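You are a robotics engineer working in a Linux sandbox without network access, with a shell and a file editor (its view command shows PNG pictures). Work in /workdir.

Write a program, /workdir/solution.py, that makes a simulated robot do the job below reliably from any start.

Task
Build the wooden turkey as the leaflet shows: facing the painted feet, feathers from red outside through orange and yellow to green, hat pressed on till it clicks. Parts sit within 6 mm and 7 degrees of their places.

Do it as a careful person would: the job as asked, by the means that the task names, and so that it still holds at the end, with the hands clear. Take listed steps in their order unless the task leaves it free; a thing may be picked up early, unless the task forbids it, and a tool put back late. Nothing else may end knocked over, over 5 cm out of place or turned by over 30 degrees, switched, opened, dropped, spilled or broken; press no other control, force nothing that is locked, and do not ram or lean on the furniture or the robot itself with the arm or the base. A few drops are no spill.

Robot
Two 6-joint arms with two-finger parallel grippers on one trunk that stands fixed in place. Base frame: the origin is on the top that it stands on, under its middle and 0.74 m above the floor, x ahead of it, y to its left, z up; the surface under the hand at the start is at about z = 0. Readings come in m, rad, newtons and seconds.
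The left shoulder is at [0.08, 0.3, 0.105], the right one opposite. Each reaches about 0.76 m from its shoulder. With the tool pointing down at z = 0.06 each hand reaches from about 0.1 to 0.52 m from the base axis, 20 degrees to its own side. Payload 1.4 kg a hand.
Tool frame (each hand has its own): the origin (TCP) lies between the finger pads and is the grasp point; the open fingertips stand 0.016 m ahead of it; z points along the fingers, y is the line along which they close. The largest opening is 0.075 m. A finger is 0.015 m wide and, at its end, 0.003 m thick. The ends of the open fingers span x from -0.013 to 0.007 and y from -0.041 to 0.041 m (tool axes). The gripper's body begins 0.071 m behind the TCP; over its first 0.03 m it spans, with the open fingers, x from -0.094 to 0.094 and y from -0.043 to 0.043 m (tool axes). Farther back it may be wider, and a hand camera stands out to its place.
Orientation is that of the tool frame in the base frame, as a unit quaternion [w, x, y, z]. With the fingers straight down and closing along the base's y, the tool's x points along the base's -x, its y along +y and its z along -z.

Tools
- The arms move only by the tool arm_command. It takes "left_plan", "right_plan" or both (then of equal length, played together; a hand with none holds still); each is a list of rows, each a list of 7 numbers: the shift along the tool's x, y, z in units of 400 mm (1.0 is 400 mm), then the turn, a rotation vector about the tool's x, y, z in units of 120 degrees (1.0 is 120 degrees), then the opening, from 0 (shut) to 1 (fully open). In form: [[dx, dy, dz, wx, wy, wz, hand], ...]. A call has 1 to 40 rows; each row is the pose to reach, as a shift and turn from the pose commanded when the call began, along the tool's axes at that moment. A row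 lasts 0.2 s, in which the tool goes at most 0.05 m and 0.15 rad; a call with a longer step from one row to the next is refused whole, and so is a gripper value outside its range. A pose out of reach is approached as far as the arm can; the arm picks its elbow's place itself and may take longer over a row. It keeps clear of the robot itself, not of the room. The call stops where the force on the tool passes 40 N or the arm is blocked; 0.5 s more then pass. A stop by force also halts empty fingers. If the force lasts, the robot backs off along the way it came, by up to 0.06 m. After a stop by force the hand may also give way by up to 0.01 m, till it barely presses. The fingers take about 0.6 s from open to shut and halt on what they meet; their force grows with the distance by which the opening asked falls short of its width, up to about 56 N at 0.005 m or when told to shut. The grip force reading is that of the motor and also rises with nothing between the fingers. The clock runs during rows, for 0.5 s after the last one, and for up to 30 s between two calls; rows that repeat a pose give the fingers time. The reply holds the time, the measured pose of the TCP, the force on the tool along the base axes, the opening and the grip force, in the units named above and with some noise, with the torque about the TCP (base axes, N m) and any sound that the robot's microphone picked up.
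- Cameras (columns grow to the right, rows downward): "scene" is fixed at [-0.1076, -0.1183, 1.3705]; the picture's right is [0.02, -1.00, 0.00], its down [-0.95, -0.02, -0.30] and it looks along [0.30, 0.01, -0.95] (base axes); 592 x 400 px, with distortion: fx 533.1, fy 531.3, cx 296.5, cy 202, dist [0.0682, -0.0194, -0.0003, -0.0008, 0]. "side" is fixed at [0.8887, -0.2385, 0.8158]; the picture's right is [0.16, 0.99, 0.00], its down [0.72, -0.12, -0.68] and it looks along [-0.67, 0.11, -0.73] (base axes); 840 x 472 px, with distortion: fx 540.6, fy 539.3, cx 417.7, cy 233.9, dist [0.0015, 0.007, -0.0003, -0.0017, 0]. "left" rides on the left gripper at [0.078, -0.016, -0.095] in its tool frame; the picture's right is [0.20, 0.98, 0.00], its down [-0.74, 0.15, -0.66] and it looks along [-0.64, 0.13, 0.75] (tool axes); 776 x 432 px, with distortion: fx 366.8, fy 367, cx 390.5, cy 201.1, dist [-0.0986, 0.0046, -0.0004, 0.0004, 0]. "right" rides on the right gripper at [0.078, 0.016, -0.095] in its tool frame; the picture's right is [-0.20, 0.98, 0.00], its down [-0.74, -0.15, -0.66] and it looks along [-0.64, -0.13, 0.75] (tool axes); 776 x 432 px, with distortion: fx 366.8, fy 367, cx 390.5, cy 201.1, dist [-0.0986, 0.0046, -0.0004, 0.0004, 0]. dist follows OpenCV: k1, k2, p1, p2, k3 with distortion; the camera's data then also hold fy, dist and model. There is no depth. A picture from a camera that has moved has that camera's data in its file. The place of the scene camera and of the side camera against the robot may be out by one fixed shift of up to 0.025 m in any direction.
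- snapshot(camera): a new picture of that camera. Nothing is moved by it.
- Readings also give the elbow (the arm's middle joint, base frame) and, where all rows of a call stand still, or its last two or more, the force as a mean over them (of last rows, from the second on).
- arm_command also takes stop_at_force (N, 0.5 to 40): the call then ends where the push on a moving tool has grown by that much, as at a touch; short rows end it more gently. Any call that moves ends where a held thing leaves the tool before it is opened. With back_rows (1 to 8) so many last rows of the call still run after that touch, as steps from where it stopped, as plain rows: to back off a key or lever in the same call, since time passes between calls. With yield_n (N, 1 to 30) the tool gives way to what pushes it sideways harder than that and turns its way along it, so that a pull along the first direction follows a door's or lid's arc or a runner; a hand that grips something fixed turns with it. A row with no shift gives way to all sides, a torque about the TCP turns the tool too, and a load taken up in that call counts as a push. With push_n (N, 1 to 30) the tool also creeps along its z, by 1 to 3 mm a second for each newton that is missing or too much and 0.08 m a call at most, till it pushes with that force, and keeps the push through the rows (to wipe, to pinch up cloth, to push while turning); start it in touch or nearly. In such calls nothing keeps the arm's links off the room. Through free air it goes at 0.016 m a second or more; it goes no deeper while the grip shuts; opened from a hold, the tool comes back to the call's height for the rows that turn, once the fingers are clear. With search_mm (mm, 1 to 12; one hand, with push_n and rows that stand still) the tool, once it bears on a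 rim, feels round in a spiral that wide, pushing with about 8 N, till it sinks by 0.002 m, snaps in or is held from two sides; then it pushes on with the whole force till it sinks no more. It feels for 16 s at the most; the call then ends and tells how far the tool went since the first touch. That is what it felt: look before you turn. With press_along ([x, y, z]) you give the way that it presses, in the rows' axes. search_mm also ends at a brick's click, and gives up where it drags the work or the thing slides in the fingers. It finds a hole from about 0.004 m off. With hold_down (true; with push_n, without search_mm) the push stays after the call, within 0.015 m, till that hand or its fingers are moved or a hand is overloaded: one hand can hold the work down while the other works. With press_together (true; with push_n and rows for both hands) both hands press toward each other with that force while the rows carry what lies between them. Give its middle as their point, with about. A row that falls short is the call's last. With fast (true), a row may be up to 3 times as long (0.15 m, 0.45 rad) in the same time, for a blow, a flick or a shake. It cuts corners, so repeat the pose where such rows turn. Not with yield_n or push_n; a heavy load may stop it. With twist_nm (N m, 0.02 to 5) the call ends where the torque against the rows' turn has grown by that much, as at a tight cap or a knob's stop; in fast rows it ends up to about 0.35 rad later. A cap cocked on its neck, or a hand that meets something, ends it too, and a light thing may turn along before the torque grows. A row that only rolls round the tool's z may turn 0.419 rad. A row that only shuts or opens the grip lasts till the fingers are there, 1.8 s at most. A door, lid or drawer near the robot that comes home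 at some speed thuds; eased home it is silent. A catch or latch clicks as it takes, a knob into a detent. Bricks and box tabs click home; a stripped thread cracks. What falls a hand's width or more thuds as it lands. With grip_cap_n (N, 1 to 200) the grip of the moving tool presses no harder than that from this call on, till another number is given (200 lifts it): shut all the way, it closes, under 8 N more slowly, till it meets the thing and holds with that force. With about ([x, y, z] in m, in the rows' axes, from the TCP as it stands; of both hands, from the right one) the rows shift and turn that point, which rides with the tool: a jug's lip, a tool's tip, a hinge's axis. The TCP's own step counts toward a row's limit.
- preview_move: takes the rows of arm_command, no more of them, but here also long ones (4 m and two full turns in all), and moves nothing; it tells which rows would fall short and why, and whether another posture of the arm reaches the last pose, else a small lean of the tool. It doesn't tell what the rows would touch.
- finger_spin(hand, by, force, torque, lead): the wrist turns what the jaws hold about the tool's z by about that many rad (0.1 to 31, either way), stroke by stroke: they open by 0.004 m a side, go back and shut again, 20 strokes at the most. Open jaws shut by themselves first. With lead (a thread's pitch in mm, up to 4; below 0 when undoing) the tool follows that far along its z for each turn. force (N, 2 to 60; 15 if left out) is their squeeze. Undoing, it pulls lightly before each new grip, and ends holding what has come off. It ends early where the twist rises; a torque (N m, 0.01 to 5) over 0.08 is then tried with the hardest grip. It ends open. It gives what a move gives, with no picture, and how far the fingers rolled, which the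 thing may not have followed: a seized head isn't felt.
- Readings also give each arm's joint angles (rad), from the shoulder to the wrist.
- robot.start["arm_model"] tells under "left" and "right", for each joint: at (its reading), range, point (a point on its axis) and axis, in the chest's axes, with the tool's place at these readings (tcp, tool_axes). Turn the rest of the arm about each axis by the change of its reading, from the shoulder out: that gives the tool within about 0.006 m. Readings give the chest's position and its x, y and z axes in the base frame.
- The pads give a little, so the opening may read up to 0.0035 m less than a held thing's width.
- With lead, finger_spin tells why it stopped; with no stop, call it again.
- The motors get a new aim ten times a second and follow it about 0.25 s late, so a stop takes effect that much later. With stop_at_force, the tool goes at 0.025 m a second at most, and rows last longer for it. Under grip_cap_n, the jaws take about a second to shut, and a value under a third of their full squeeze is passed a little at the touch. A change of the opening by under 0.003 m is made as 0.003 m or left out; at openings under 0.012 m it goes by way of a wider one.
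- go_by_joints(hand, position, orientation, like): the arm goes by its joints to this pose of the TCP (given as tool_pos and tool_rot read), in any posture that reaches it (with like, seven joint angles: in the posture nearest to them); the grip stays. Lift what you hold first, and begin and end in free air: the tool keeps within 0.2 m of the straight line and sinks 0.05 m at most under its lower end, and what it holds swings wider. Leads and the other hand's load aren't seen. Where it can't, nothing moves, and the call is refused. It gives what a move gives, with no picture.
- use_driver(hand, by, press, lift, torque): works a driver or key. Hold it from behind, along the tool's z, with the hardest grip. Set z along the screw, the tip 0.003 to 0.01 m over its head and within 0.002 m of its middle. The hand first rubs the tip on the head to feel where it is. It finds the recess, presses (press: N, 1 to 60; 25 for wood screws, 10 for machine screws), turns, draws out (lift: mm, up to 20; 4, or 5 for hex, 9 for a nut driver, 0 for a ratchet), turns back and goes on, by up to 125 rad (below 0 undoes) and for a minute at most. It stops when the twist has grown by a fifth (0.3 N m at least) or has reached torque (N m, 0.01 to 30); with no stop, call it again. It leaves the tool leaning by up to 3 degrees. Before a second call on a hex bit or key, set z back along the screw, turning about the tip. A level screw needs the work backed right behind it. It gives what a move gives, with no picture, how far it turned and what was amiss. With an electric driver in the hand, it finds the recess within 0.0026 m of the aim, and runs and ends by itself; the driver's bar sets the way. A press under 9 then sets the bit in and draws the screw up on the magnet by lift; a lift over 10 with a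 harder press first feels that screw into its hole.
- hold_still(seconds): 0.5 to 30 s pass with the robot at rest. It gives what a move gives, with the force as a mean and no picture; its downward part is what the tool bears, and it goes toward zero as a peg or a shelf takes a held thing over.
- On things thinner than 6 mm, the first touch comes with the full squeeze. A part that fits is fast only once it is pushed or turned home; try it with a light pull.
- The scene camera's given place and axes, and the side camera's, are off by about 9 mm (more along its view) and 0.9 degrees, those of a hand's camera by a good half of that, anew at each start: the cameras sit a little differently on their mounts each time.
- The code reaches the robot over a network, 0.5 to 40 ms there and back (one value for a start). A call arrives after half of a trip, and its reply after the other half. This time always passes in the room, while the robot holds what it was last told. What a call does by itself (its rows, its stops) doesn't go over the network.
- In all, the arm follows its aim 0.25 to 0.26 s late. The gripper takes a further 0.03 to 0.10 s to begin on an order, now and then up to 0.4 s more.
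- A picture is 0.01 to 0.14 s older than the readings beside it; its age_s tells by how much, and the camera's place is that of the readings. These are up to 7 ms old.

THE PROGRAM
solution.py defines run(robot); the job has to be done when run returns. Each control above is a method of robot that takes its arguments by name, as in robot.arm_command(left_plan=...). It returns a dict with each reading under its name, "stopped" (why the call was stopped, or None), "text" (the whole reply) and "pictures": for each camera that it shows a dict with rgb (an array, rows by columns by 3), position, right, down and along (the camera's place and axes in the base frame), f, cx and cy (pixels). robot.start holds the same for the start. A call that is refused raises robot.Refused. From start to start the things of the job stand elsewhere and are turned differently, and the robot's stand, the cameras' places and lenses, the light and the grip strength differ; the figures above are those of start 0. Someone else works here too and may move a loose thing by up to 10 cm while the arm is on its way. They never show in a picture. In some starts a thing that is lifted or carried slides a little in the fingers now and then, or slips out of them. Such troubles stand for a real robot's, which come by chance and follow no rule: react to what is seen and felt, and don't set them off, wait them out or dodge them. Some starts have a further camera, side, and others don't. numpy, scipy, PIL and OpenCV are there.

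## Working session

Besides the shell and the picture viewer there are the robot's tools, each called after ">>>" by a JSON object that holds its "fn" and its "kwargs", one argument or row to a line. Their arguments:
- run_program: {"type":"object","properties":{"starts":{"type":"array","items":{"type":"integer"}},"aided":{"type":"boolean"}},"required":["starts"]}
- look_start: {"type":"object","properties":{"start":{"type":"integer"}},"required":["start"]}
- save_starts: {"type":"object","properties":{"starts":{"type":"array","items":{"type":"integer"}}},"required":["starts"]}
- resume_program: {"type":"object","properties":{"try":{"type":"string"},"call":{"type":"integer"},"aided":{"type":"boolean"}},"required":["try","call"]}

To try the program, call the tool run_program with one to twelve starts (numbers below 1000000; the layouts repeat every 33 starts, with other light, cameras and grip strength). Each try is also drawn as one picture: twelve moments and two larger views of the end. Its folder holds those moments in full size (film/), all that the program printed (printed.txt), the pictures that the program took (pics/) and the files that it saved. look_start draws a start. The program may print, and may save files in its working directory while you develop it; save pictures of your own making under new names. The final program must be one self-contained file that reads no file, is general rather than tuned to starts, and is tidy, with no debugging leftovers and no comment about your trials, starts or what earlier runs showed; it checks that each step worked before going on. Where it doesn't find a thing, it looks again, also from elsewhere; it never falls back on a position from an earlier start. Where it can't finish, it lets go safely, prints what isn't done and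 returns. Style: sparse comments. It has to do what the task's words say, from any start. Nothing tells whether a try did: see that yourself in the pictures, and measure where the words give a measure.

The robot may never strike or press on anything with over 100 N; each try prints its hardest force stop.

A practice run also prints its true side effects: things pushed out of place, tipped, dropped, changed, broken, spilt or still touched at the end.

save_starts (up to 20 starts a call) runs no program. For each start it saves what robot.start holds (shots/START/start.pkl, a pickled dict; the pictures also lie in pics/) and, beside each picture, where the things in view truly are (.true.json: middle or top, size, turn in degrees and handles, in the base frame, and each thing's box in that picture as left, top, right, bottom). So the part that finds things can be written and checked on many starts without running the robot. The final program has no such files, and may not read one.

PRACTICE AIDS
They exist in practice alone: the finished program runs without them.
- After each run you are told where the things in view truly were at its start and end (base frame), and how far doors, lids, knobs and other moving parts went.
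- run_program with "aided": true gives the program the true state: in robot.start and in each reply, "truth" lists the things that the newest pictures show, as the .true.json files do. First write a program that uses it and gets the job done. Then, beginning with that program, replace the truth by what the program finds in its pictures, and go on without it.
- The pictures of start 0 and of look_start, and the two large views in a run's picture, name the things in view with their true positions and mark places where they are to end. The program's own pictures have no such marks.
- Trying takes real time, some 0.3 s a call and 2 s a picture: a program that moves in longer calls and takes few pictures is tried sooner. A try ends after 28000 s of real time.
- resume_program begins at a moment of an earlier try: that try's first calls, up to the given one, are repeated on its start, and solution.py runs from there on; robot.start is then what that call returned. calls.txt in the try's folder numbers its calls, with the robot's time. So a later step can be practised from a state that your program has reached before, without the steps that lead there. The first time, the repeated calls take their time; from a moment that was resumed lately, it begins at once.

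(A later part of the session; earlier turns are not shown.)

```bash
cd /workdir; ls runs | tail -3; cat src/a_base.py src/c_kit.py
```

```text
027_start0
028_start0
028_start1
import functools
import heapq
import itertools
import math
import re

import cv2
import numpy as np
from scipy.optimize import linear_sum_assignment
from scipy.spatial.transform import Rotation

X, Y, Z = np.eye(3)
HANDS = ("left", "right")
rad = math.radians


# ---------------------------------------------------------------- rigid motions

def unit(v):
    v = np.asarray(v, float)
    return v / (np.linalg.norm(v, axis=-1, keepdims=True) + 1e-12)


def rot(w):
    return cv2.Rodrigues(np.asarray(w, float))[0]


def rotvec(R):
    return Rotation.from_matrix(R).as_rotvec()


def pose(p=(0, 0, 0), R=None):
    T = np.eye(4)
    T[:3, 3] = p
    if R is not None:
        T[:3, :3] = R
    return T


def turn(axis, angle):
    return pose(R=rot(np.asarray(axis) * angle))


def inv(T):
    out = np.zeros_like(T)
    Rt = np.swapaxes(T[..., :3, :3], -1, -2)
    out[..., :3, :3] = Rt
    out[..., :3, 3] = -(Rt @ T[..., :3, 3:])[..., 0]
    out[..., 3, 3] = 1
    return out


def apply(T, p):
    return np.asarray(p) @ T[:3, :3].T + T[:3, 3]


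def step(v):
    """Pose from a shift and a rotation vector."""
    return pose(v[:3], rot(v[3:]))


def unstep(T):
    return np.concatenate([T[:3, 3], rotvec(T[:3, :3])])


def gap(A, B):
    """Distance and angle between two poses."""
    c = (np.trace(A[:3, :3].T @ B[:3, :3]) - 1) / 2
    return float(np.linalg.norm(A[:3, 3] - B[:3, 3])), math.acos(min(1.0, max(-1.0, c)))


def blend(A, B, s):
    d = rotvec(A[:3, :3].T @ B[:3, :3])
    return pose(A[:3, 3] + s * (B[:3, 3] - A[:3, 3]), A[:3, :3] @ rot(d * s))


def shifted(T, d):
    out = T.copy()
    out[..., :3, 3] += d
    return out


def frame(p, z, y):
    """Pose at p with the given z axis and its y axis as near to y as can be."""
    z = unit(z)
    x = unit(np.cross(y, z))
    return pose(p, np.column_stack([x, np.cross(z, x), z]))


def skew(v):
    S = np.zeros(v.shape[:-1] + (3, 3))
    S[..., 0, 1], S[..., 0, 2], S[..., 1, 2] = -v[..., 2], v[..., 1], -v[..., 0]
    return S - np.swapaxes(S, -1, -2)


def adjoint(T):
    """Turns a step in the axes of T into a step in the axes that T is given in."""
    A = np.zeros((6, 6))
    A[:3, :3] = A[3:, 3:] = T[:3, :3]
    A[:3, 3:] = skew(T[:3, 3]) @ T[:3, :3]
    return A


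def root(S):
    sizes, axes = np.linalg.eigh(S)
    return axes * np.sqrt(np.maximum(sizes, 1e-14))


def spread(mm, degrees):
    """Covariance of a step, from its deviations along and about the three axes."""
    return np.diag(np.concatenate([np.ones(3) * mm / 1000, np.radians(np.ones(3) * degrees)]) ** 2)


# ---------------------------------------------------------------- arm kinematics

FOOT = {"left": np.array([0.06, 0.3, 0.105]), "right": np.array([0.06, -0.3, 0.105])}
LINKS = np.array([[0, 0, 0], [0.02, 0, 0], [0, 0, 0.264], [-0.06, 0, 0.245], [0, 0, 0.074], [0, 0, 0]])
AXES = (2, 1, 1, 1, 0, 2)
TCP = np.array([0.044, 0, 0.1663])
FOREARM = math.hypot(0.06, 0.245)
CRANK = math.atan2(0.06, 0.245)
Q_LOW = np.array([-2.55, -1.535, 0.035, -1.535, -1.535, -2.059])
Q_HIGH = np.array([2.55, 2.059, 3.054, 1.535, 1.535, 2.059])
Q_SIGN = {"left": np.array([-1, 1, 1, 1, -1, -1]), "right": np.ones(6)}
Q_ZERO = np.array([0, 0, 0, 0, math.pi / 2, 0])
CAMERA_AT = {"left": np.array([0.078, -0.016, -0.095]), "right": np.array([0.078, 0.016, -0.095])}
MASSES = ((1, (0, 0, 0.13), 1.3), (2, (-0.055, 0, 0.125), 0.9), (3, (-0.04, 0, 0.06), 0.45),
          (4, (0, 0, 0.03), 0.38), (5, (0.005, 0, 0.09), 0.6))
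STIFFNESS = np.array([80, 80, 80, 10, 10, 10])
OPENING = 0.075


def other_hand(hand):
    return HANDS[hand == "left"]


def joints_of(hand, reading):
    return (np.delete(np.asarray(reading, float), 2) - Q_ZERO) * Q_SIGN[hand]


def link_frames(hand, q):
    """Frames of the six links and the tool, for joint angles of shape (..., 6)."""
    q = np.asarray(q, float)
    out = np.zeros(q.shape[:-1] + (7, 4, 4))
    T = np.broadcast_to(pose(FOOT[hand]), q.shape[:-1] + (4, 4))
    for i, a in enumerate(AXES):
        L = np.zeros(q.shape[:-1] + (4, 4))
        b, c = (a + 1) % 3, (a + 2) % 3
        co, si = np.cos(q[..., i]), np.sin(q[..., i])
        L[..., a, a] = L[..., 3, 3] = 1
        L[..., b, b] = L[..., c, c] = co
        L[..., c, b], L[..., b, c] = si, -si
        L[..., :3, 3] = LINKS[i]
        T = T @ L
        out[..., i, :, :] = T
    out[..., 6, :, :] = T @ pose(TCP)
    return out


def forward(hand, q):
    return link_frames(hand, q)[..., 6, :, :]


def inverse(hand, T):
    """Joint angles for tool poses (..., 4, 4), and their room to the joints' ends (below 0: out of reach)."""
    R = T[..., :3, :3]
    w = T[..., :3, 3] - R @ TCP - FOOT[hand]
    q0 = np.arctan2(w[..., 1], w[..., 0])
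    c, s = np.cos(q0), np.sin(q0)
    zr, zn = R[..., 0, 2] * c + R[..., 1, 2] * s, -R[..., 0, 2] * s + R[..., 1, 2] * c
    pitch = np.arctan2(zr, R[..., 2, 2])
    pitch = np.where(pitch < -1.0, pitch + 2 * math.pi, pitch)
    q4 = -np.arcsin(np.clip(zn, -1, 1))
    across = np.stack([np.cos(pitch) * c, np.cos(pitch) * s, -np.sin(pitch)], -1)
    q5 = np.arctan2(-(R[..., :, 1] * across).sum(-1), (R[..., :, 0] * across).sum(-1))
    r = np.hypot(w[..., 0], w[..., 1]) - LINKS[1, 0] - LINKS[4, 2] * np.sin(pitch)
    h = w[..., 2] - LINKS[4, 2] * np.cos(pitch)
    upper = LINKS[2, 2]
    ce = (r * r + h * h - upper ** 2 - FOREARM ** 2) / (2 * upper * FOREARM)
    bend = np.arccos(np.clip(ce, -1, 1))
    q1 = np.arctan2(r, h) - np.arctan2(FOREARM * np.sin(bend), upper + FOREARM * np.cos(bend))
    q2 = bend + CRANK
    q = np.stack([q0, q1, q2, pitch - q1 - q2, q4, q5], -1)
    room = np.minimum(q - Q_LOW, Q_HIGH - q).min(-1)
    room = np.minimum(room, np.where(ce > 1, 1 - ce - 0.2, 0.5 * (bend - 0.4)))
    return q, np.minimum(room, 4 * (np.hypot(w[..., 0], w[..., 1]) - 0.04))


def joint_twists(frames):
    """The step of the tool, in base axes, per radian of each joint (6 x 6)."""
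    axes = frames[range(6), :3, AXES]
    return np.hstack([np.cross(frames[:6, :3, 3], axes), axes]).T


def joint_loads(frames, point, force):
    """The torques about the joints of a force at a point."""
    axes = np.stack([frames[..., i, :3, a] for i, a in enumerate(AXES)], -2)
    return (axes * np.cross(point - frames[..., :6, :3, 3], force)).sum(-1)


def gravity_torques(frames, load=0.0):
    torques = np.zeros(6)
    for link, point, mass in MASSES + ((6, (0, 0, 0), load),):
        torques[:link + 1] += joint_loads(frames, apply(frames[link], point), -9.81 * mass * Z)[:link + 1]
    return torques
from b_shapes import *

# ---------------------------------------------------------------- the robot's shapes

def finger_pieces(side):
    """One finger from its tip to its root, with its gripping face in the plane y = 0."""
    stations = [(15.4, 5.8, -7.3, 2.6, 2.6, 0.3), (-3, 6.8, -21.5, 5.0, 4.5, 0.4), (-14, 7.3, -31, 6.7, 6, 0.6),
                (-43, 7.7, -62, 18.5, 14, 2.5), (-55, 7.5, -95, 24.3, 20, 4), (-67, 7.5, -97, 24.5, 20, 4.5)]
    rings = [[(p, side * t, z), (p, side * c, z), (p - 2 * c - 0.5, 0, z), (m, 0, z), (m, side * u, z)]
             for z, p, m, t, u, c in stations]
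    return rings[0] + rings[1] + rings[2], rings[2] + rings[3], rings[3] + rings[4] + rings[5]


@functools.cache
def both_fingers(width):
    shape = Shape()
    for side in SIDES:
        for points in finger_pieces(side):
            shape.add(np.array(points) + Y * side * width * 500)
    shape.done()
    shape.rank[(shape.points[:, 2] < -0.0645) | (shape.points[:, 0] < -0.04)] = 1e9
    return shape


SIDES = (-1, 1)
FINGERS = {side: [lump(points, spacing=s) for points, s in zip(finger_pieces(side), (4, 7, 11))] for side in SIDES}
PALM = lump(box((-95, 6), (-48, 48), (-91, -67)), drum((31, -91), (31, -195), count=10, x=-44), spacing=13)
CAMERA = {hand: lump(box((-14, 14), (-14, 14), (-20, 10)) + CAMERA_AT[hand] * 1000,
                     box((-20, -14), (-9, 9), (-132, -108)) + (box((-6, 6), (-7, 7), (-18, -4)) + CAMERA_AT[hand] * 1000).tolist(),
                     spacing=10) for hand in HANDS}
LINK_SHAPES = {1: lump(box((-32, 32), (-42, 42), (20, 296)), spacing=28, paint="grey"),
               2: lump(box((-92, -28), (-36, 36), (0, 275)), box((-80, 30), (-42, 42), (-32, 30)), spacing=25, paint="grey"),
               3: lump(box((-98, 32), (-42, 42), (-30, 106)), spacing=18)}
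FOOT_SHAPE = lump(box((-40, 52), (-45, 45), (-105, 32)), box((-40, 40), (-102, 102), (-105, -85)))
POLE = lump(drum((55, 0), (55, 90), count=12), box((-30, 30), (-28, 28), (0, 100)) + box((-130, -70), (-28, 28), [720]))


def hand_shapes(hand, tool, width):
    """The gripper's shapes with their poses, the two fingertips first."""
    fingers = {side: tool @ pose([0, side * width / 2, 0]) for side in SIDES}
    return [(FINGERS[side][i], fingers[side]) for i in range(3) for side in SIDES] + [(PALM, tool), (CAMERA[hand], tool)]


def arm_shapes(hand, frames, width):
    return hand_shapes(hand, frames[..., 6, :, :], width) + [(s, frames[..., i, :, :]) for i, s in LINK_SHAPES.items()]


# ---------------------------------------------------------------- the kit (mm; a part's origin is the root of its tenon)

HALF_TURN = turn(Z, math.pi)
TAIL_SLOT, BODY_SLOT = at(0, 45, 26), at(0, -15, 26)
NECK_SOCKET, HAT_SEAT = at(0, 0, 92), at(0, 0, 70.4)
WING_SOCKETS = [at(0, 0, 42, 55) @ at(0, 0, 50), at(0, 0, 42, -55) @ at(0, 0, 50) @ HALF_TURN]
FAN_SOCKETS = {k: at(0, 0, 35, 16 * k) @ at(0, 0, 65) for k in range(-3, 4)}
FEATHERS = ("red", "orange", "yellow", "green")
EYE_WHITES = np.concatenate([np.array(arc(3.3, 57, 0, 315, 8)) + [x, 0] for x in (-7.5, 7.5)])
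CHEEKS = np.array(mirrored([(4, 66), (11, 65), (16, 56), (15, 49), (11, 44)]))


def stand_shape():
    s = Shape().add(box((-100, 100), (-80, 80), (0, 26)), "stand")
    s.mark(TAIL_SLOT, oblong(81.2, 17.1), -1).mark(BODY_SLOT, oblong(41.1, 25), -1)
    for x in (-20.8, 20.8):
        for a, b in (((0, -38), (0, -48)), ((0, -56), (0, -73)), ((4.1, -55.5), (13.6, -68.2)), ((-4.1, -55.5), (-13.6, -68.2))):
            s.mark(at(x, 0, 26), stroke(a, b, 2), 1)
    return s.done()


def rack_shape():
    return Shape().add(box((-115, 115), (-100, 100), (0, 26)), "pine").mark(at(0, 0, 26), oblong(41.3, 25.3), -1).done()


def tail_shape():
    s = Shape().add(plate([(64.9, 0), (-64.9, 0)] + arc(64.9, 35, -90, 90, 41), 23.9), "pine").add(tenon(80, 16, 14), "pine")
    for socket in FAN_SOCKETS.values():
        s.mark(socket, oblong(10.1, 7), -1)
    return s.done(7)


def body_shape():
    foot = math.degrees(math.acos(-42 / 49.9))
    s = Shape().add(plate(arc(49.9, 42, -foot, foot, 61), 35.8), "body").add(tenon(40, 24, 14), "body")
    for socket in WING_SOCKETS + [NECK_SOCKET]:
        s.mark(socket, oblong(10.1, 7), -1)
    return s.done(7)


def head_shape():
    top = math.degrees(math.acos(18.4 / 21))
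    s = Shape().add(plate(arc(21, 52, top, 360 - top, 31), 15.8), "head").add(plate(mirrored([(7.9, 0), (10.6, 35)]), 15.8), "head")
    s.add(tenon(9, 6, 20.4), "head").add(drum((4, 70.4), (4, 79.5), count=16), "head", seen=False)
    s.add(box((-5, 5), [-7.9], (42, 52)) + [(0, -18, 47)], "yellow", seen=False)
    s.add(box((-3, 3), (-7.9, -9.5), (24, 42)), "red", seen=False)
    for x in (-7.5, 7.5):
        s.mark(face(-7.9), np.array(arc(4.7, 57, 0, 330, 12)) + [x, 0], 1, 2.5)
    return s.done(4)


def wing_shape():
    outline = [(-5.2, 0), (-9.7, 4.7), (-12.8, 8.6), (-11.9, 22.8), (0, 31.8), (20.2, 32.4), (45.8, 24.1), (61.3, 12.4),
               (51.1, 4.8), (30.1, 0)]
    s = Shape().add(plate(outline, 6), "wing").add(tenon(9, 6, 20.7), "wing")
    for y in (-3, 3):
        for low, high, tip in ((22.9, 25.8, (50, 15.9)), (14.8, 17.7, (55.5, 12.3)), (6.9, 9.7, (60, 8.7))):
            s.mark(face(y), [(3.9, low), (3.9, high), tip], -1, 2)
    return s.done(4)


def feather_shape(paint):
    vane = mirrored([(3.7, 0), (13, 56), (16.3, 82), (16.3, 96.4), (13.2, 110.5), (7.2, 121), (0, 126)])
    s = Shape().add(plate(vane, 5.9), paint).add(tenon(9, 5.9, 16), paint)
    for y in (-2.95, 2.95):
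        s.mark(face(y), stroke((0, 15.8), (0, 86.7), 1.9), 1).mark(face(y), mirrored([(0, 86.7), (5, 99.4), (0, 115)]), 1, 4)
    return s.done(5)


def leaflet_shape():
    s = Shape().add([(x, y + d, z) for x in (-210, 210) for y, z in ((-88, 1), (40, 265)) for d in (0, 1.5)], "paper")
    return s.add(box((-190, 190), (-80, 97), [0]) + box((-190, 190), (40, 44), [245]), "grey", seen=False).done()


class Grasp:
    """A pose of the tool on a part, with the part's width there and a cost for how poorly it holds."""

    def __init__(self, T, width, cost):
        self.pose, self.width, self.cost = T, width, cost


def pinches(closing, width, spots, angles, both=False, short=0):
    """Grasps that close along an axis of the part and come in at these angles about it. spots: x, z and a cost."""
    straight = np.cross(closing, -Y if closing[1] == 0 else X)
    straight = straight * (-1 if straight[2] > 0 else 1)
    return [Grasp(frame([x / 1000, 0, z / 1000], rot(closing * a) @ straight, closing * way) @ pose(-Z * short / 1000), width / 1000, cost)
            for x, z, cost in spots for a in np.radians(angles) for way in ((1, -1) if both else (1,))]


def flat_pinches(closing, width, spots, thickness, both=False):
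    """Grasps across a plate that lies on a top, with the fingertips down to its far face."""
    return [g for a in around(45) for g in pinches(
        closing, width, spots, [a - 90, a + 90], both, 15.4 - (thickness / 2 - 6.6 * abs(math.sin(rad(a)))) / math.cos(rad(a)))]


def rim_pinches(width, radius, height, depths, angles):
    return [g for a in angles for depth, cost in depths for g in pinches(
        Y, width, [((radius - depth) * math.sin(rad(a)), height + (radius - depth) * math.cos(rad(a)), cost)], [a])]


def around(limit, size=15):
    return np.arange(-limit, limit + 1, size)


def lying(shape, R):
    """The shape's pose on a level top when it is turned by R, its middle over the origin."""
    middle = R @ shape.middle
    return pose([-middle[0], -middle[1], -(shape.corners @ R.T)[:, 2].min()], R)


class Kind:
    """What is known beforehand of one sort of thing. Its tenon is so long and goes so deep into its socket."""

    def __init__(self, shape, tenon=0, depth=0, mass=0.01, grasps=(), turns=1, tilts=(0,), wobble=0.3):
        self.shape, self.tenon, self.depth, self.mass, self.wobble = shape, tenon / 1000, depth / 1000, mass, wobble
        self.paint = shape.solids[0].paint
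        self.turns = [turn(Z, 2 * math.pi * k / turns) for k in range(turns)]
        self.rests = [lying(shape, rot(X * rad(t)) if np.isscalar(t) else rot(np.radians(t))) for t in tilts]
        self.grasps = [g for g in grasps if self.fits(g)]

    def fits(self, grasp):
        shapes = hand_shapes("left", grasp.pose, grasp.width + 0.002)[:7]
        return min(self.shape.distance(apply(T, s.probes)).min() - (0.004 if s is PALM else 0) for s, T in shapes) > 0

    def home(self, mouth):
        return mouth @ pose(Z * (self.tenon - self.depth))


TAIL_GRASPS = rim_pinches(24, 65, 35, [(58, 0.2), (42, 0), (26, 0.05), (10, 0.3)], around(90))
BODY_GRASPS = (rim_pinches(36, 50, 42, [(56, 0.2), (40, 0), (24, 0.05), (10, 0.3)], around(105))
               + pinches(X, 40, [(0, -8.5, 1.0)], [-135, -120, -105, -90, 90, 105, 120, 135]))
WING_GRASPS = (pinches(Y, 6, [(-3, 19, 0.1), (4, 21, 0), (18, 20, 0.2), (33, 17, 0.5), (48, 14, 0.7)], around(165), both=True)
               + pinches(Z, 32.4, [(15, 16.2, 0.6)], [-120, -90, -60, 60, 90, 120], both=True)
               + flat_pinches(Z, 32.4, [(15, 16.2, 0.8)], 6, both=True))
HEAD_GRASPS = (pinches(Y, 16, [(0, 69, 0.4), (13, 54, 0.4), (-13, 54, 0.4), (0, 10, 0.3)], around(135), both=True)
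               + pinches(X, 19.5, [(0, 14, 0.2)], around(135), both=True)
               + flat_pinches(X, 19.5, [(0, 14, 0.4)], 12, both=True)
               + [g for a in around(40, 20) for closing in [rot(Y * rad(a)) @ X] for g in
                  pinches(closing, 42, [(0, 52, 0.1 + abs(a) / 200)], around(135), both=True)
                  + flat_pinches(closing, 42, [(0, 52, 0.3 + abs(a) / 200)], 14, both=True)])
HAT_GRASPS = pinches(Y, 27.5, [(0, 21, 0)], around(105, 7.5)) + pinches(Y, 44, [(0, 1.5, 0.8)], 180 + around(45), short=9)
FEATHER_GRASPS = (pinches(Y, 6, [(0, 114, 0.3), (0, 98, 0.15), (0, 82, 0.05), (0, 66, 0), (0, 42, 0.15), (0, 20, 0.3)], around(135))
                  + pinches(X, 32.6, [(0, 89, 0.3)], around(135)) + pinches(X, 32.6, [(0, 94, 0.5)], around(135), short=6)
                  + pinches(X, 28.8, [(0, 58, 0.5)], around(135)) + pinches(X, 22.5, [(0, 42, 0.5)], around(135))
                  + flat_pinches(X, 32.6, [(0, 89, 0.8)], 5.9) + flat_pinches(X, 22.5, [(0, 42, 1.0)], 5.9))

KINDS = {
    "stand": Kind(stand_shape()),
    "rack": Kind(rack_shape(), turns=2),
    "quiver": Kind(Shape().add(box((-105, 105), (-65, 65), (0, 22)), "pine").done(), turns=2),
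    "leaflet": Kind(leaflet_shape()),
    "tail": Kind(tail_shape(), 14, 14, 0.17, TAIL_GRASPS, 2, (0, 90)),
    "body": Kind(body_shape(), 14, 14, 0.17, BODY_GRASPS, 2, (0, 90), 1.0),
    "wing": Kind(wing_shape(), 20.7, 19.2, 0.01, WING_GRASPS, 1, (90, -90), 1.0),
    "head": Kind(head_shape(), 20.4, 19.1, 0.02, HEAD_GRASPS, 1, (77.5, -90), 8.0),
    "hat": Kind(Shape().add(drum((22, 0), (22, 3))).add(drum((14.6, 3), (12, 29.7))).done(4), 9, 8.6, 0.01, HAT_GRASPS, 24, (0, 180, 110.5)),
    **{paint: Kind(feather_shape(paint), 16, 19.3, 0.01, FEATHER_GRASPS, 2, (90,), 1.5) for paint in FEATHERS}}

# Where a part stands in another thing; that thing's symmetry gives the rest.
SOCKETS = {
    "rack": [("tail", at(-40, 75, 26)), ("wing", at(30, -75, 26)), ("wing", at(-30, -75, 26) @ HALF_TURN),
             ("body", at(0, 0, 26)), ("head", at(85, 75, 26)), ("head", at(85, 75, 26) @ HALF_TURN)],
    "quiver": [("feather", at(x, y, 21)) for y, xs in ((-45, (-54, 0, 54)), (45, (-81, -27, 27, 81))) for x in xs],
    "stand": [("tail", TAIL_SLOT), ("body", BODY_SLOT)],
    "body": [("wing", KINDS["wing"].home(WING_SOCKETS[0])), ("head", KINDS["head"].home(NECK_SOCKET))],
    "head": [("hat", KINDS["hat"].home(HAT_SEAT))],
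    "tail": [("feather", KINDS["red"].home(FAN_SOCKETS[k])) for k in range(4)]}
```

```bash
cd /workdir; ls runs | tail -3; W=230 dev/L 028_start0 | grep -v fingers | grep -v "^  look" | tail -60
```

```text
027_start0
028_start0
028_start1
!!! MISHAP call 687 no free way for the right arm
 > recover call 687 []
=== step 12 green call 688 t=744.9 real 893
 > seat call 688 green right at [ 0.6  0.1 98.5] z[ 7. -0. -7.] w6 open36 cost0.5
!!! MISHAP call 688 no free way for the right arm
 > recover call 688 []
=== step 12 green call 689 t=744.9 real 914
 > seat call 689 green right at [ 0.5  0.1 98.5] z[ 7. -0. -7.] w6 open36 cost0.5
!!! MISHAP call 689 no free way for the right arm
 > recover call 689 []
=== step 12 green call 690 t=744.9 real 933
 > seat call 690 green right at [ 0.5  0.1 98.4] z[ 7. -0. -7.] w6 open36 cost0.5
!!! MISHAP call 690 no free way for the right arm
 > recover call 690 []
=== step 12 green call 691 t=744.9 real 954
 > seat call 691 green right at [ 0.4  0.1 98.4] z[ 7. -0. -7.] w6 open36 cost0.5
!!! MISHAP call 691 no free way for the right arm
 > recover call 691 []
=== step 12 green call 692 t=744.9 real 976
 > seat call 692 green right at [ 0.4  0.1 98.4] z[ 7. -0. -7.] w6 open36 cost0.5
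!!! MISHAP call 692 no free way for the right arm
 > recover call 692 []
=== step 12 green call 693 t=744.9 real 998
 > seat call 693 green right at [ 0.3  0.1 98.4] z[ 7. -0. -7.] w6 open36 cost0.5
!!! MISHAP call 693 no free way for the right arm
 > recover call 693 []
=== step 12 green call 694 t=744.9 real 1019
 > seat call 694 green right at [ 0.3  0.1 98.4] z[ 7. -0. -7.] w6 open36 cost0.5
!!! MISHAP call 694 no free way for the right arm
 > recover call 694 []
=== step 12 green call 695 t=744.9 real 1040
 > seat call 695 green right at [ 0.2  0.1 98.4] z[ 7. -0. -7.] w6 open36 cost0.5
!!! MISHAP call 695 no free way for the right arm
 > recover call 695 []
=== step 12 green call 696 t=744.9 real 1062
 > seat call 696 green right at [ 0.2  0.2 98.4] z[ 7. -0. -7.] w6 open36 cost0.5
!!! MISHAP call 696 no free way for the right arm
 > recover call 696 []
=== step 12 green call 697 t=744.9 real 1085
 > seat call 697 green right at [ 0.1  0.2 98.4] z[ 7. -0. -7.] w6 open36 cost0.5
!!! MISHAP call 697 no free way for the right arm
 > recover call 697 []
 > finish call 698 
 > set_down call 698 
 > set_down call 698 
 > set_down call 698 
END tail 0.2mm 0.3deg
END body 0.5mm 0.9deg
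END wing 0.4mm 1.5deg
END wing 1.9mm 3.3deg
END head 1.1mm 0.8deg
END hat 0.2mm 0.9deg
END red 2.7mm 2.6deg
END red 2.9mm 2.9deg
END orange 2.7mm 2.7deg
END orange 3.1mm 2.8deg
END yellow 2.8mm 2.8deg
END yellow 2.0mm 0.6deg
END green NOT DONE
time 1143 918 698 744.9 click True
```

View /workdir/runs/028_start0/film.png

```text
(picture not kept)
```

```bash
cd /workdir; cat src/g_space.py src/i_pilot.py src/j_seek.py
```

```text
from f_find import *

# ---------------------------------------------------------------- free space and paths

SLAB = lump(box((-2000, 2000), (-2000, 2000), (-500, 0)))
SLACKS = (0, 0, 0.001, 0.001, 0.003, 0.003, 0.005, 0.006, 0.008, 0.01, 0.01)
FAR = 0.03
PARKED = np.array([0, -0.75, 1.85, 1.2, 0, 0])


def clearance(movers, obstacles, cap=FAR):
    """Least distance, up to cap, for each of n moments. Both lists hold (shape, pose, slack); movers have n poses."""
    out = np.full(len(movers[0][1]), cap)
    to_local = inv(np.array([np.broadcast_to(T, movers[0][1].shape) for _, T, _ in obstacles])
                   if any(T.ndim == 3 for _, T, _ in obstacles) else np.array([T[None] for _, T, _ in obstacles]))
    middles, halves, slacks = (np.array(c)[:, None] for c in zip(*[(s.middle, s.half, k) for s, _, k in obstacles]))
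    for shape, T, slack in movers:
        centre = T[:, :3, :3] @ shape.middle + T[:, :3, 3]
        local = (to_local[..., :3, :3] @ centre[..., None])[..., 0] + to_local[..., :3, 3]
        apart = np.linalg.norm(np.maximum(np.abs(local - middles) - halves, 0), axis=-1) - shape.radius - slack - slacks
        for m in np.flatnonzero((apart < out).any(1)):
            n = np.flatnonzero((apart[m] < out) & (out > -0.004))
            if len(n):
                M = (to_local[m, n] if to_local.shape[1] > 1 else to_local[m]) @ T[n]
                points = shape.probes @ np.swapaxes(M[:, :3, :3], 1, 2) + M[:, None, :3, 3]
                both = slack + slacks[m, 0]
                out[n] = np.minimum(out[n], obstacles[m][0].distance(points, cap + both).min(1) - both)
    return out


def slackened(shapes, extra=0.0):
    return [(s, T, k + extra) for (s, T), k in zip(shapes, SLACKS)]


class Space:
    """Where one arm is free to be. The other arm counts where it stands, unless alone is set."""

    def __init__(self, world, hand, alone=False, ignore=()):
        self.world, self.arm = world, world.arms[hand]
        self.other = other = world.arms[other_hand(hand)]
        self.things = [t for t in world.known() if t is not self.arm.held and t not in ignore and not (alone and t is other.held)]
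        sides = np.concatenate([apply(t.pose(), t.shape.corners)[:, 1] for t in world.known() if t.parent is None] + [[0.39, -0.8]])
        self.edges = sides.min() - 0.1, sides.max() + 0.07
        self.fixed = [(SLAB, np.eye(4), 0), (POLE, np.eye(4), 0.012), (FOOT_SHAPE, other.foot.local, 0.005),
                      (SLAB, frame(self.edges[0] * Y, Y, Z), 0), (SLAB, frame(self.edges[1] * Y, -Y, Z), 0),
                      (SLAB, frame(-0.25 * X, X, Z), 0)]
        if not alone:
            self.fixed += slackened(other.shapes(), 0.002)

    def obstacles(self, without=()):
        return self.fixed + [(t.shape, t.pose(), 0.012 if t.name == "leaflet" else 0) for t in self.things if t not in without]

    def of_arm(self, Q, width, cap=FAR, extra=()):
        """Clearance of the arm at true joint angles Q from the room and from itself."""
        frames = self.arm.frames(Q)
        shapes = slackened(arm_shapes(self.arm.hand, frames, width))
        out = clearance(shapes, self.obstacles() + list(extra), cap)
        own = [(LINK_SHAPES[1], frames[:, 1], -0.004), (FOOT_SHAPE, self.arm.foot.local, 0)]
        out = np.minimum(out, clearance(shapes[:8] + shapes[10:], own, cap) + 0.003)
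        out = np.minimum(out, clearance(shapes[7:8], [(LINK_SHAPES[2], frames[:, 2], -0.015)], cap) + 0.003)
        ahead = (frames[:, 4, :2, 3] - self.arm.foot.local[:2, 3]) * np.column_stack([np.cos(Q[:, 0]), np.sin(Q[:, 0])])
        return np.where(ahead.sum(1) > 0.05, out, -1)

    def of_load(self, Q, shape, local, cap=FAR):
        frames = self.arm.frames(Q)
        own = [(LINK_SHAPES[i], frames[:, i], 0) for i in (1, 2)] + [(FOOT_SHAPE, self.arm.foot.local, 0)]
        load = [(shape, frames[:, 6] @ local, 0)]
        return np.minimum(clearance(load, self.obstacles(), cap), clearance(load, own, cap))

    def at(self, Q, cap=FAR):
        out, held = self.of_arm(Q, self.arm.width, cap), self.arm.held
        return out if held is None else np.minimum(out, self.of_load(Q, held.shape, held.local, cap))

    def from_other(self, Q, cap):
        """Clearance from the other arm's links."""
        return clearance(slackened(self.arm.shapes(Q)), slackened(self.other.shapes())[6:], cap)

    def path(self, goal, margin, barred=()):
        """Corners of a free path in joint space from where the arm is that stays away from the barred angles, or None."""
        start, rng = self.arm.angles(), self.world.rng
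        ends = np.array([start, goal])
        offsets = self.arm.errors[:6]
        low, high = Q_LOW + np.maximum(offsets, 0) + 0.06, Q_HIGH + np.minimum(offsets, 0) - 0.06
        rules = [(self.at, margin, 0.12), (self.from_other, 3 * margin, 0.15)]
        rules += [(lambda Q, cap, q=q: np.minimum(sweep(Q - q), cap), 0.12, 0.3) for q in barred]
        rules = [(measure, wanted, slope, measure(ends, wanted) - 0.0015) for measure, wanted, slope in rules]

        def reach(a, b):
            """The share of the way from a to b that is free; near the ends, less clearance will do."""
            Q = between(a, b)
            for part in np.array_split(np.arange(len(Q)), len(Q) // 25 + 1):
                gone = sweep(Q[part, None] - ends)
                blocked = np.any([measure(Q[part], wanted + 0.001) < np.minimum((at_ends + slope * gone).min(1), wanted)
                                  for measure, wanted, slope, at_ends in rules], 0)
                if blocked.any():
                    return max(part[blocked.argmax()] - 2, 0) / len(Q)
            return 1.0

        def shorten(corners):
            out = corners[:1]
            while len(corners) > 1:
                k = next(k for k in range(len(corners) - 1, 0, -1) if k == 1 or reach(corners[0], corners[k]) == 1)
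                corners = corners[k:]
                out.append(corners[0])
            return out

        if reach(start, goal) == 1:
            return [start, goal]
        trees = [[[start]], [[goal]]]
        for attempt in range(260):
            grown, met = trees[attempt % 2], trees[1 - attempt % 2]
            aim = self.escape(grown[0][0], attempt // 2, low, high)
            if aim is None:
                mix = rng.uniform(0, 1, 6)
                aim = np.clip(mix * start + (1 - mix) * goal + rng.normal(size=6) * (0.3 + attempt / 250) - 0.3 * np.eye(6)[1], low, high)
            branch = grown[0] if attempt < 10 else min(grown, key=lambda b: sweep(b[-1] - aim))
            share = reach(branch[-1], aim)
            if share * sweep(aim - branch[-1]) < 0.02:
                continue
            branch = branch + [branch[-1] + share * (aim - branch[-1])]
            grown.append(branch)
            for other in sorted(met, key=lambda b: sweep(b[-1] - branch[-1]))[:2]:
                if reach(branch[-1], other[-1]) == 1:
                    corners = branch + other[::-1]
                    return shorten(corners if attempt % 2 == 0 else corners[::-1])
        return None

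    def escape(self, q, attempt, low, high):
        """Likely first moves out of a tight place."""
        if attempt in (0, 3):
            return np.clip(q - np.eye(6)[1] * (0.5 + 0.1 * attempt), low, high)
        if attempt in (1, 2, 4):
            T = self.arm.frames(q)[6]
            out, room = self.arm.solve(shifted(T, 0.08 * {1: Z, 2: -T[:3, 2], 4: unit(FOOT[self.arm.hand] * Y - T[:3, 3] * Y) + Z / 2}[attempt]))
            return np.clip(out, low, high) if room > -0.3 else None
        return None


def sweep(change):
    """About how far parts of the arm move for a change of the joint angles."""
    return np.linalg.norm(change * [0.5, 0.5, 0.45, 0.3, 0.25, 0.16], axis=-1)


def between(a, b, spacing=0.014):
    return np.linspace(a, b, int(sweep(b - a) / spacing) + 2)
from h_plan import *

# ---------------------------------------------------------------- moving and looking

FRICTION = np.array([7, 16, 17, 14, 14, 10]) / 1000


class Mishap(Exception):
    """A step did not work and has to be planned anew."""


class Barred(Mishap):
    """The robot would not go through a pose."""

    def __init__(self, hand, T):
        super().__init__(f"the {hand} arm cannot follow the way planned")
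        self.angles = inverse(hand, T)[0]


class Pilot:
    """Moves the arms and keeps the world up to date."""

    def __init__(self, robot):
        self.robot, self.world = robot, World(robot.start)
        self.arms, self.reply = self.world.arms, robot.start
        self.aim, self.seen, self.clicked = dict.fromkeys(HANDS), {}, False
        self.grip = {hand: min(1.0, arm.width / OPENING) for hand, arm in self.arms.items()}
        self.lead = {hand: np.array([-FRICTION, FRICTION]) for hand in HANDS}

    def look(self, camera, only=None):
        view = self.world.view_of(camera, self.robot.snapshot(camera=camera)["pictures"][camera])
        self.seen = self.world.observe(view, only)
        return view

    def sees(self, thing, cameras):
        """True where one of the cameras sees the thing, False where it is missed, None where they cannot tell."""
        results = []
        for camera in cameras:
            self.look(camera)
            results.append(self.seen[thing])
        return any(results) or (False if False in results else None)

    def took(self, reply):
        self.reply = reply
        self.clicked |= bool(re.search(r"heard:.*(snap|click)", reply["text"]))
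        self.world.take_readings(reply)

    def know_aim(self, hand):
        """Rows count from the commanded pose, which stops and presses change: set it anew."""
        if self.aim[hand] is None:
            self.aim[hand] = T = forward(hand, self.arms[hand].q)
            self.took(self.robot.go_by_joints(hand=hand, position=T[:3, 3].tolist(),
                                              orientation=np.roll(Rotation.from_matrix(T[:3, :3]).as_quat(), 1).tolist()))

    def send(self, hand, poses):
        """Command these poses, one a row. Raises Mishap where the robot cannot follow them or is stopped."""
        while len(poses):
            count = next((i for i, T in enumerate(poses[:40]) if gap(self.aim[hand], T)[1] > 2.8), 40)
            steps = np.array([unstep(inv(self.aim[hand]) @ T) for T in poses[:count]]) / ([0.4] * 3 + [rad(120)] * 3)
            rows = {hand + "_plan": [row + [self.grip[hand]] for row in steps.tolist()]}
            short = re.search(r"fall short: row (\d+)", self.robot.preview_move(**rows)["text"])
            if short:
                raise Barred(hand, poses[min(int(short[1]), count) - 1])
            self.took(self.robot.arm_command(**rows))
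            self.aim[hand], poses = poses[:count][-1], poses[count:]
            if self.reply["stopped"]:
                self.aim[hand] = None
                raise Mishap(f"the {hand} arm was stopped: {self.reply['stopped']}")
            for arm in self.arms.values():
                if arm.emptied():
                    raise Mishap(f"the {arm.held.name} has slipped out of the fingers")

    def commands(self, hand, Q):
        """Joint commands for a run of true angles, ahead of them by each joint's friction and the load's pull."""
        arm = self.arms[hand]
        load = arm.held.kind.mass if arm.held else 0
        way, anchor, run, out = np.zeros(6), arm.angles(), np.zeros(6), []
        for q, following, frames in zip(Q, np.vstack([Q[1:], Q[-1:]]), link_frames(hand, Q)):
            change = np.where(np.abs(following - anchor) > 0.0015, following - anchor, 0)
            run = np.where(change * way < 0, change, run + change)
            way, anchor = np.sign(run), anchor + change
            lead = np.where(way == 0, self.lead[hand].mean(0), self.lead[hand][(way > 0).astype(int), range(6)])
            torque = gravity_torques(frames, load)
            reading = q - arm.bend(torque) - arm.slack_after(way, torque)
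            out.append(reading + lead - (torque - gravity_torques(frames)) / STIFFNESS)
        return np.clip(out, Q_LOW + 0.003, Q_HIGH - 0.003), reading, run

    def paced(self, hand, commands, pace):
        """Poses along a run of joint commands, at most pace apart."""
        poses = forward(hand, np.concatenate([np.linspace(a, b, 6)[1:] for a, b in zip(
            [inverse(hand, self.aim[hand])[0], *commands], commands)]))
        out, last = [], self.aim[hand]
        for T, following in zip(poses, poses[1:]):
            distance, angle = gap(last, following)
            if distance > pace or angle > min(0.14, 4.5 * pace):
                out.append(last := T)
        return out + [poses[-1]]

    def follow(self, hand, legs, pace, touching=False):
        """Go along runs of true joint angles, pausing between them. In free air, learn the friction from how far they trail."""
        self.know_aim(hand)
        arm, begin = self.arms[hand], self.aim[hand]
        commands, expected, run = self.commands(hand, np.concatenate(legs))
        poses = []
        for leg in np.split(commands, np.cumsum([len(leg) for leg in legs])[:-1]):
            poses += self.paced(hand, leg, pace)
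            poses.append(poses[-1])
            self.aim[hand] = poses[-1]
        self.aim[hand] = begin
        self.send(hand, poses)
        clean = (run != 0) & (commands[-1] > Q_LOW + 0.004) & (commands[-1] < Q_HIGH - 0.004)
        for j in np.flatnonzero(clean) if not touching else ():
            self.lead[hand][int(run[j] > 0), j] += 0.5 * np.clip(expected[j] - arm.q[j], -0.015, 0.015)

    def travel(self, hand, goal):
        """Go to true joint angles through free space."""
        barred = []
        for margin in (0.022, 0.022, 0.016, 0.012, 0.012):
            corners = Space(self.world, hand).path(goal, margin, barred)
            try:
                if corners:
                    return self.follow(hand, [between(a, b, 0.008) for a, b in zip(corners, corners[1:])], 1.7 * margin)
            except Barred as refusal:
                barred.append(refusal.angles + self.arms[hand].errors[:6])
        raise Mishap(f"no free way for the {hand} arm")

    def angles_for(self, hand, T):
        q, room = self.arms[hand].solve(T)
        if np.min(room) < -0.04:
            raise Mishap(f"a pose is out of the {hand} arm's reach")
        return q

    def slide(self, hand, *goals, pace=0.01, touching=False):
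        """Go through true poses in straight lines."""
        poses = [self.arms[hand].pose()]
        for goal in goals:
            start = poses[-1]
            distance, angle = gap(start, goal)
            poses += [blend(start, goal, s) for s in np.linspace(0, 1, int(max(distance, 0.2 * angle) / 0.002) + 2)[1:]]
        self.follow(hand, [self.angles_for(hand, np.array(poses))], pace, touching)

    def press(self, hand, line, force):
        """Push down the z axis of line, with each joint commanded ahead by just its share, so that nothing is levered aside."""
        arm = self.arms[hand]
        torques = joint_loads(arm.frames(), line[:3, 3], -force * line[:3, 2])
        goal = np.clip(arm.q + torques / STIFFNESS + self.lead[hand].mean(0), Q_LOW + 0.003, Q_HIGH - 0.003)
        self.know_aim(hand)
        poses = self.paced(hand, np.linspace(inverse(hand, self.aim[hand])[0], goal, 6)[1:], 0.006)
        self.send(hand, poses + poses[-1:] * 2)

    def relax(self, hand):
        """Stop pressing on whatever the hand touches."""
        self.aim[hand] = None
        self.know_aim(hand)

    def set_fingers(self, hand, width):
        self.know_aim(hand)
        grip = float(np.clip(width / OPENING, 0, 1))
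        if abs(grip - self.grip[hand]) > 0.01:
            self.grip[hand] = grip
            self.send(hand, [self.aim[hand]] * 3)

    def park(self, hand):
        if sweep(self.arms[hand].angles() - PARKED) > 0.05:
            self.travel(hand, PARKED)

    def viewpoint(self, hand, target, near, far, merit=None):
        """True joint angles from which the hand's camera sees a point, best by merit(sight lines), or None."""
        world, arm, rng, count = self.world, self.arms[hand], self.world.rng, 4000
        sight = unit(rng.normal(size=(count, 3)))
        sight[:, 2] = -np.abs(sight[:, 2])
        distance = rng.uniform(near, far, count)
        ray = unit(np.column_stack([rng.uniform(-0.35, 0.35, count), rng.uniform(-0.3, -0.12, count), np.ones(count)]))
        axes = []
        for z, y in ((sight, rng.normal(size=(count, 3))), (ray, Y)):
            x = unit(np.cross(y, z))
            axes.append(np.stack([x, np.cross(z, x), z], -1))
        C = np.tile(np.eye(4), (count, 1, 1))
        C[:, :3, :3], C[:, :3, 3] = axes[0] @ np.swapaxes(axes[1], 1, 2), target - sight * distance[:, None]
        Q, room = arm.solve(C @ inv(world.cameras[hand].local))
        cost = distance / near + 0.7 * sweep(Q - arm.angles()) - (merit(sight) if merit else -sight[:, 2])
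        order = [k for k in np.argsort(cost) if room[k] > 0.1][:120]
        if not order:
            return None
        free = Space(world, hand).at(Q[order]) > 0.022
        solids = [(s, T) for s, T in world.scene(hand, C=np.eye(4)) if not any(s is own and np.allclose(T, U) for own, U in arm.shapes())]
        for k in np.array(order)[free]:
            to_camera = inv(C[k])
            P = apply(to_camera, target + np.vstack([np.eye(3), -np.eye(3)]) * 0.008)
            if (cast(P / P[:, 2:], [(s, to_camera @ T) for s, T in solids])[0] > P[:, 2] - 0.03).all():
                return Q[k]
        return None
from i_pilot import *

# ---------------------------------------------------------------- keeping track of things


class Seeker(Pilot):
    """Finds things, at the start and when they are no longer where they were."""

    def __init__(self, robot):
        super().__init__(robot)
        self.fixed_cameras = [name for name in self.world.cameras if name not in HANDS]

    def scan(self, view):
        """Search a view for what is missing or not where it was."""
        finder = Finder(self.world, view)
        finder.find_missing()
        for thing in self.world.known():
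            if self.seen[thing] is False and not isinstance(thing.parent, Arm) and not self.world.track_closely(view, thing):
                if not finder.find(thing, 0.75):
                    thing.found = thing.misses < 2

    def overview(self):
        for hand in HANDS:
            self.park(hand)
        for camera in self.fixed_cameras:
            self.scan(self.look(camera))

    def look_at(self, point, hands=None, near=0.28, merit=None):
        """Search around a point with the first of these hands that can see it, else with the nearer one."""
        for hand in hands or sorted(HANDS, key=lambda h: bool(self.arms[h].held) + np.linalg.norm(point - FOOT[h])):
            self.park(other_hand(hand))
            q = self.viewpoint(hand, point, near, 1.6 * near, merit)
            if q is not None:
                self.travel(hand, q)
                self.scan(self.look(hand))
                return True
        return False

    def survey(self):
        world = self.world
        for camera in self.fixed_cameras:
            view = world.view_of(camera, self.robot.start["pictures"][camera])
            self.seen = world.observe(view)
            self.scan(view)
        for hand, arm in self.arms.items():
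            raised = arm.angles() - 0.55 * np.eye(6)[1]
            self.follow(hand, [between(arm.angles(), raised), between(raised, PARKED)], 0.035)
        self.overview()
        for hand in HANDS:
            for target in sorted((t for t in world.things[:3] if t.found), key=lambda t: np.linalg.norm(t.middle() - FOOT[hand]))[:2]:
                self.look_at(target.middle(), [hand])

    def confirm(self, things, views=4):
        """Look at things from changing sides until each has been seen or is given up as lost."""
        for attempt in range(views):
            things = [t for t in things if t.known()]
            if not things:
                break
            side = unit(self.world.rng.normal(size=3) * [1, 1, 0] * min(attempt, 1) - Z)
            if self.look_at(np.mean([t.middle() for t in things], 0), near=0.22, merit=lambda sight: 2 * sight @ side):
                things = [t for t in things if not self.seen[t]]
        return things

    def hunt(self, enough, near):
        """Search the table, from a point outward, until enough() holds."""
        self.overview()
        spots = [np.array([x, y, 0.02]) for x in (0.12, 0.33, 0.52) for y in np.arange(-0.7, 0.71, 0.2)]
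        edges = Space(self.world, "left").edges
        spots = [s for s in spots if edges[0] < s[1] < edges[1]]
        for spot in [near * [1, 1, 0] + 0.02 * Z] + sorted(spots, key=lambda s: np.linalg.norm(s - near)):
            if enough():
                break
            self.look_at(spot)
```

View /workdir/runs/028_start1/film.png

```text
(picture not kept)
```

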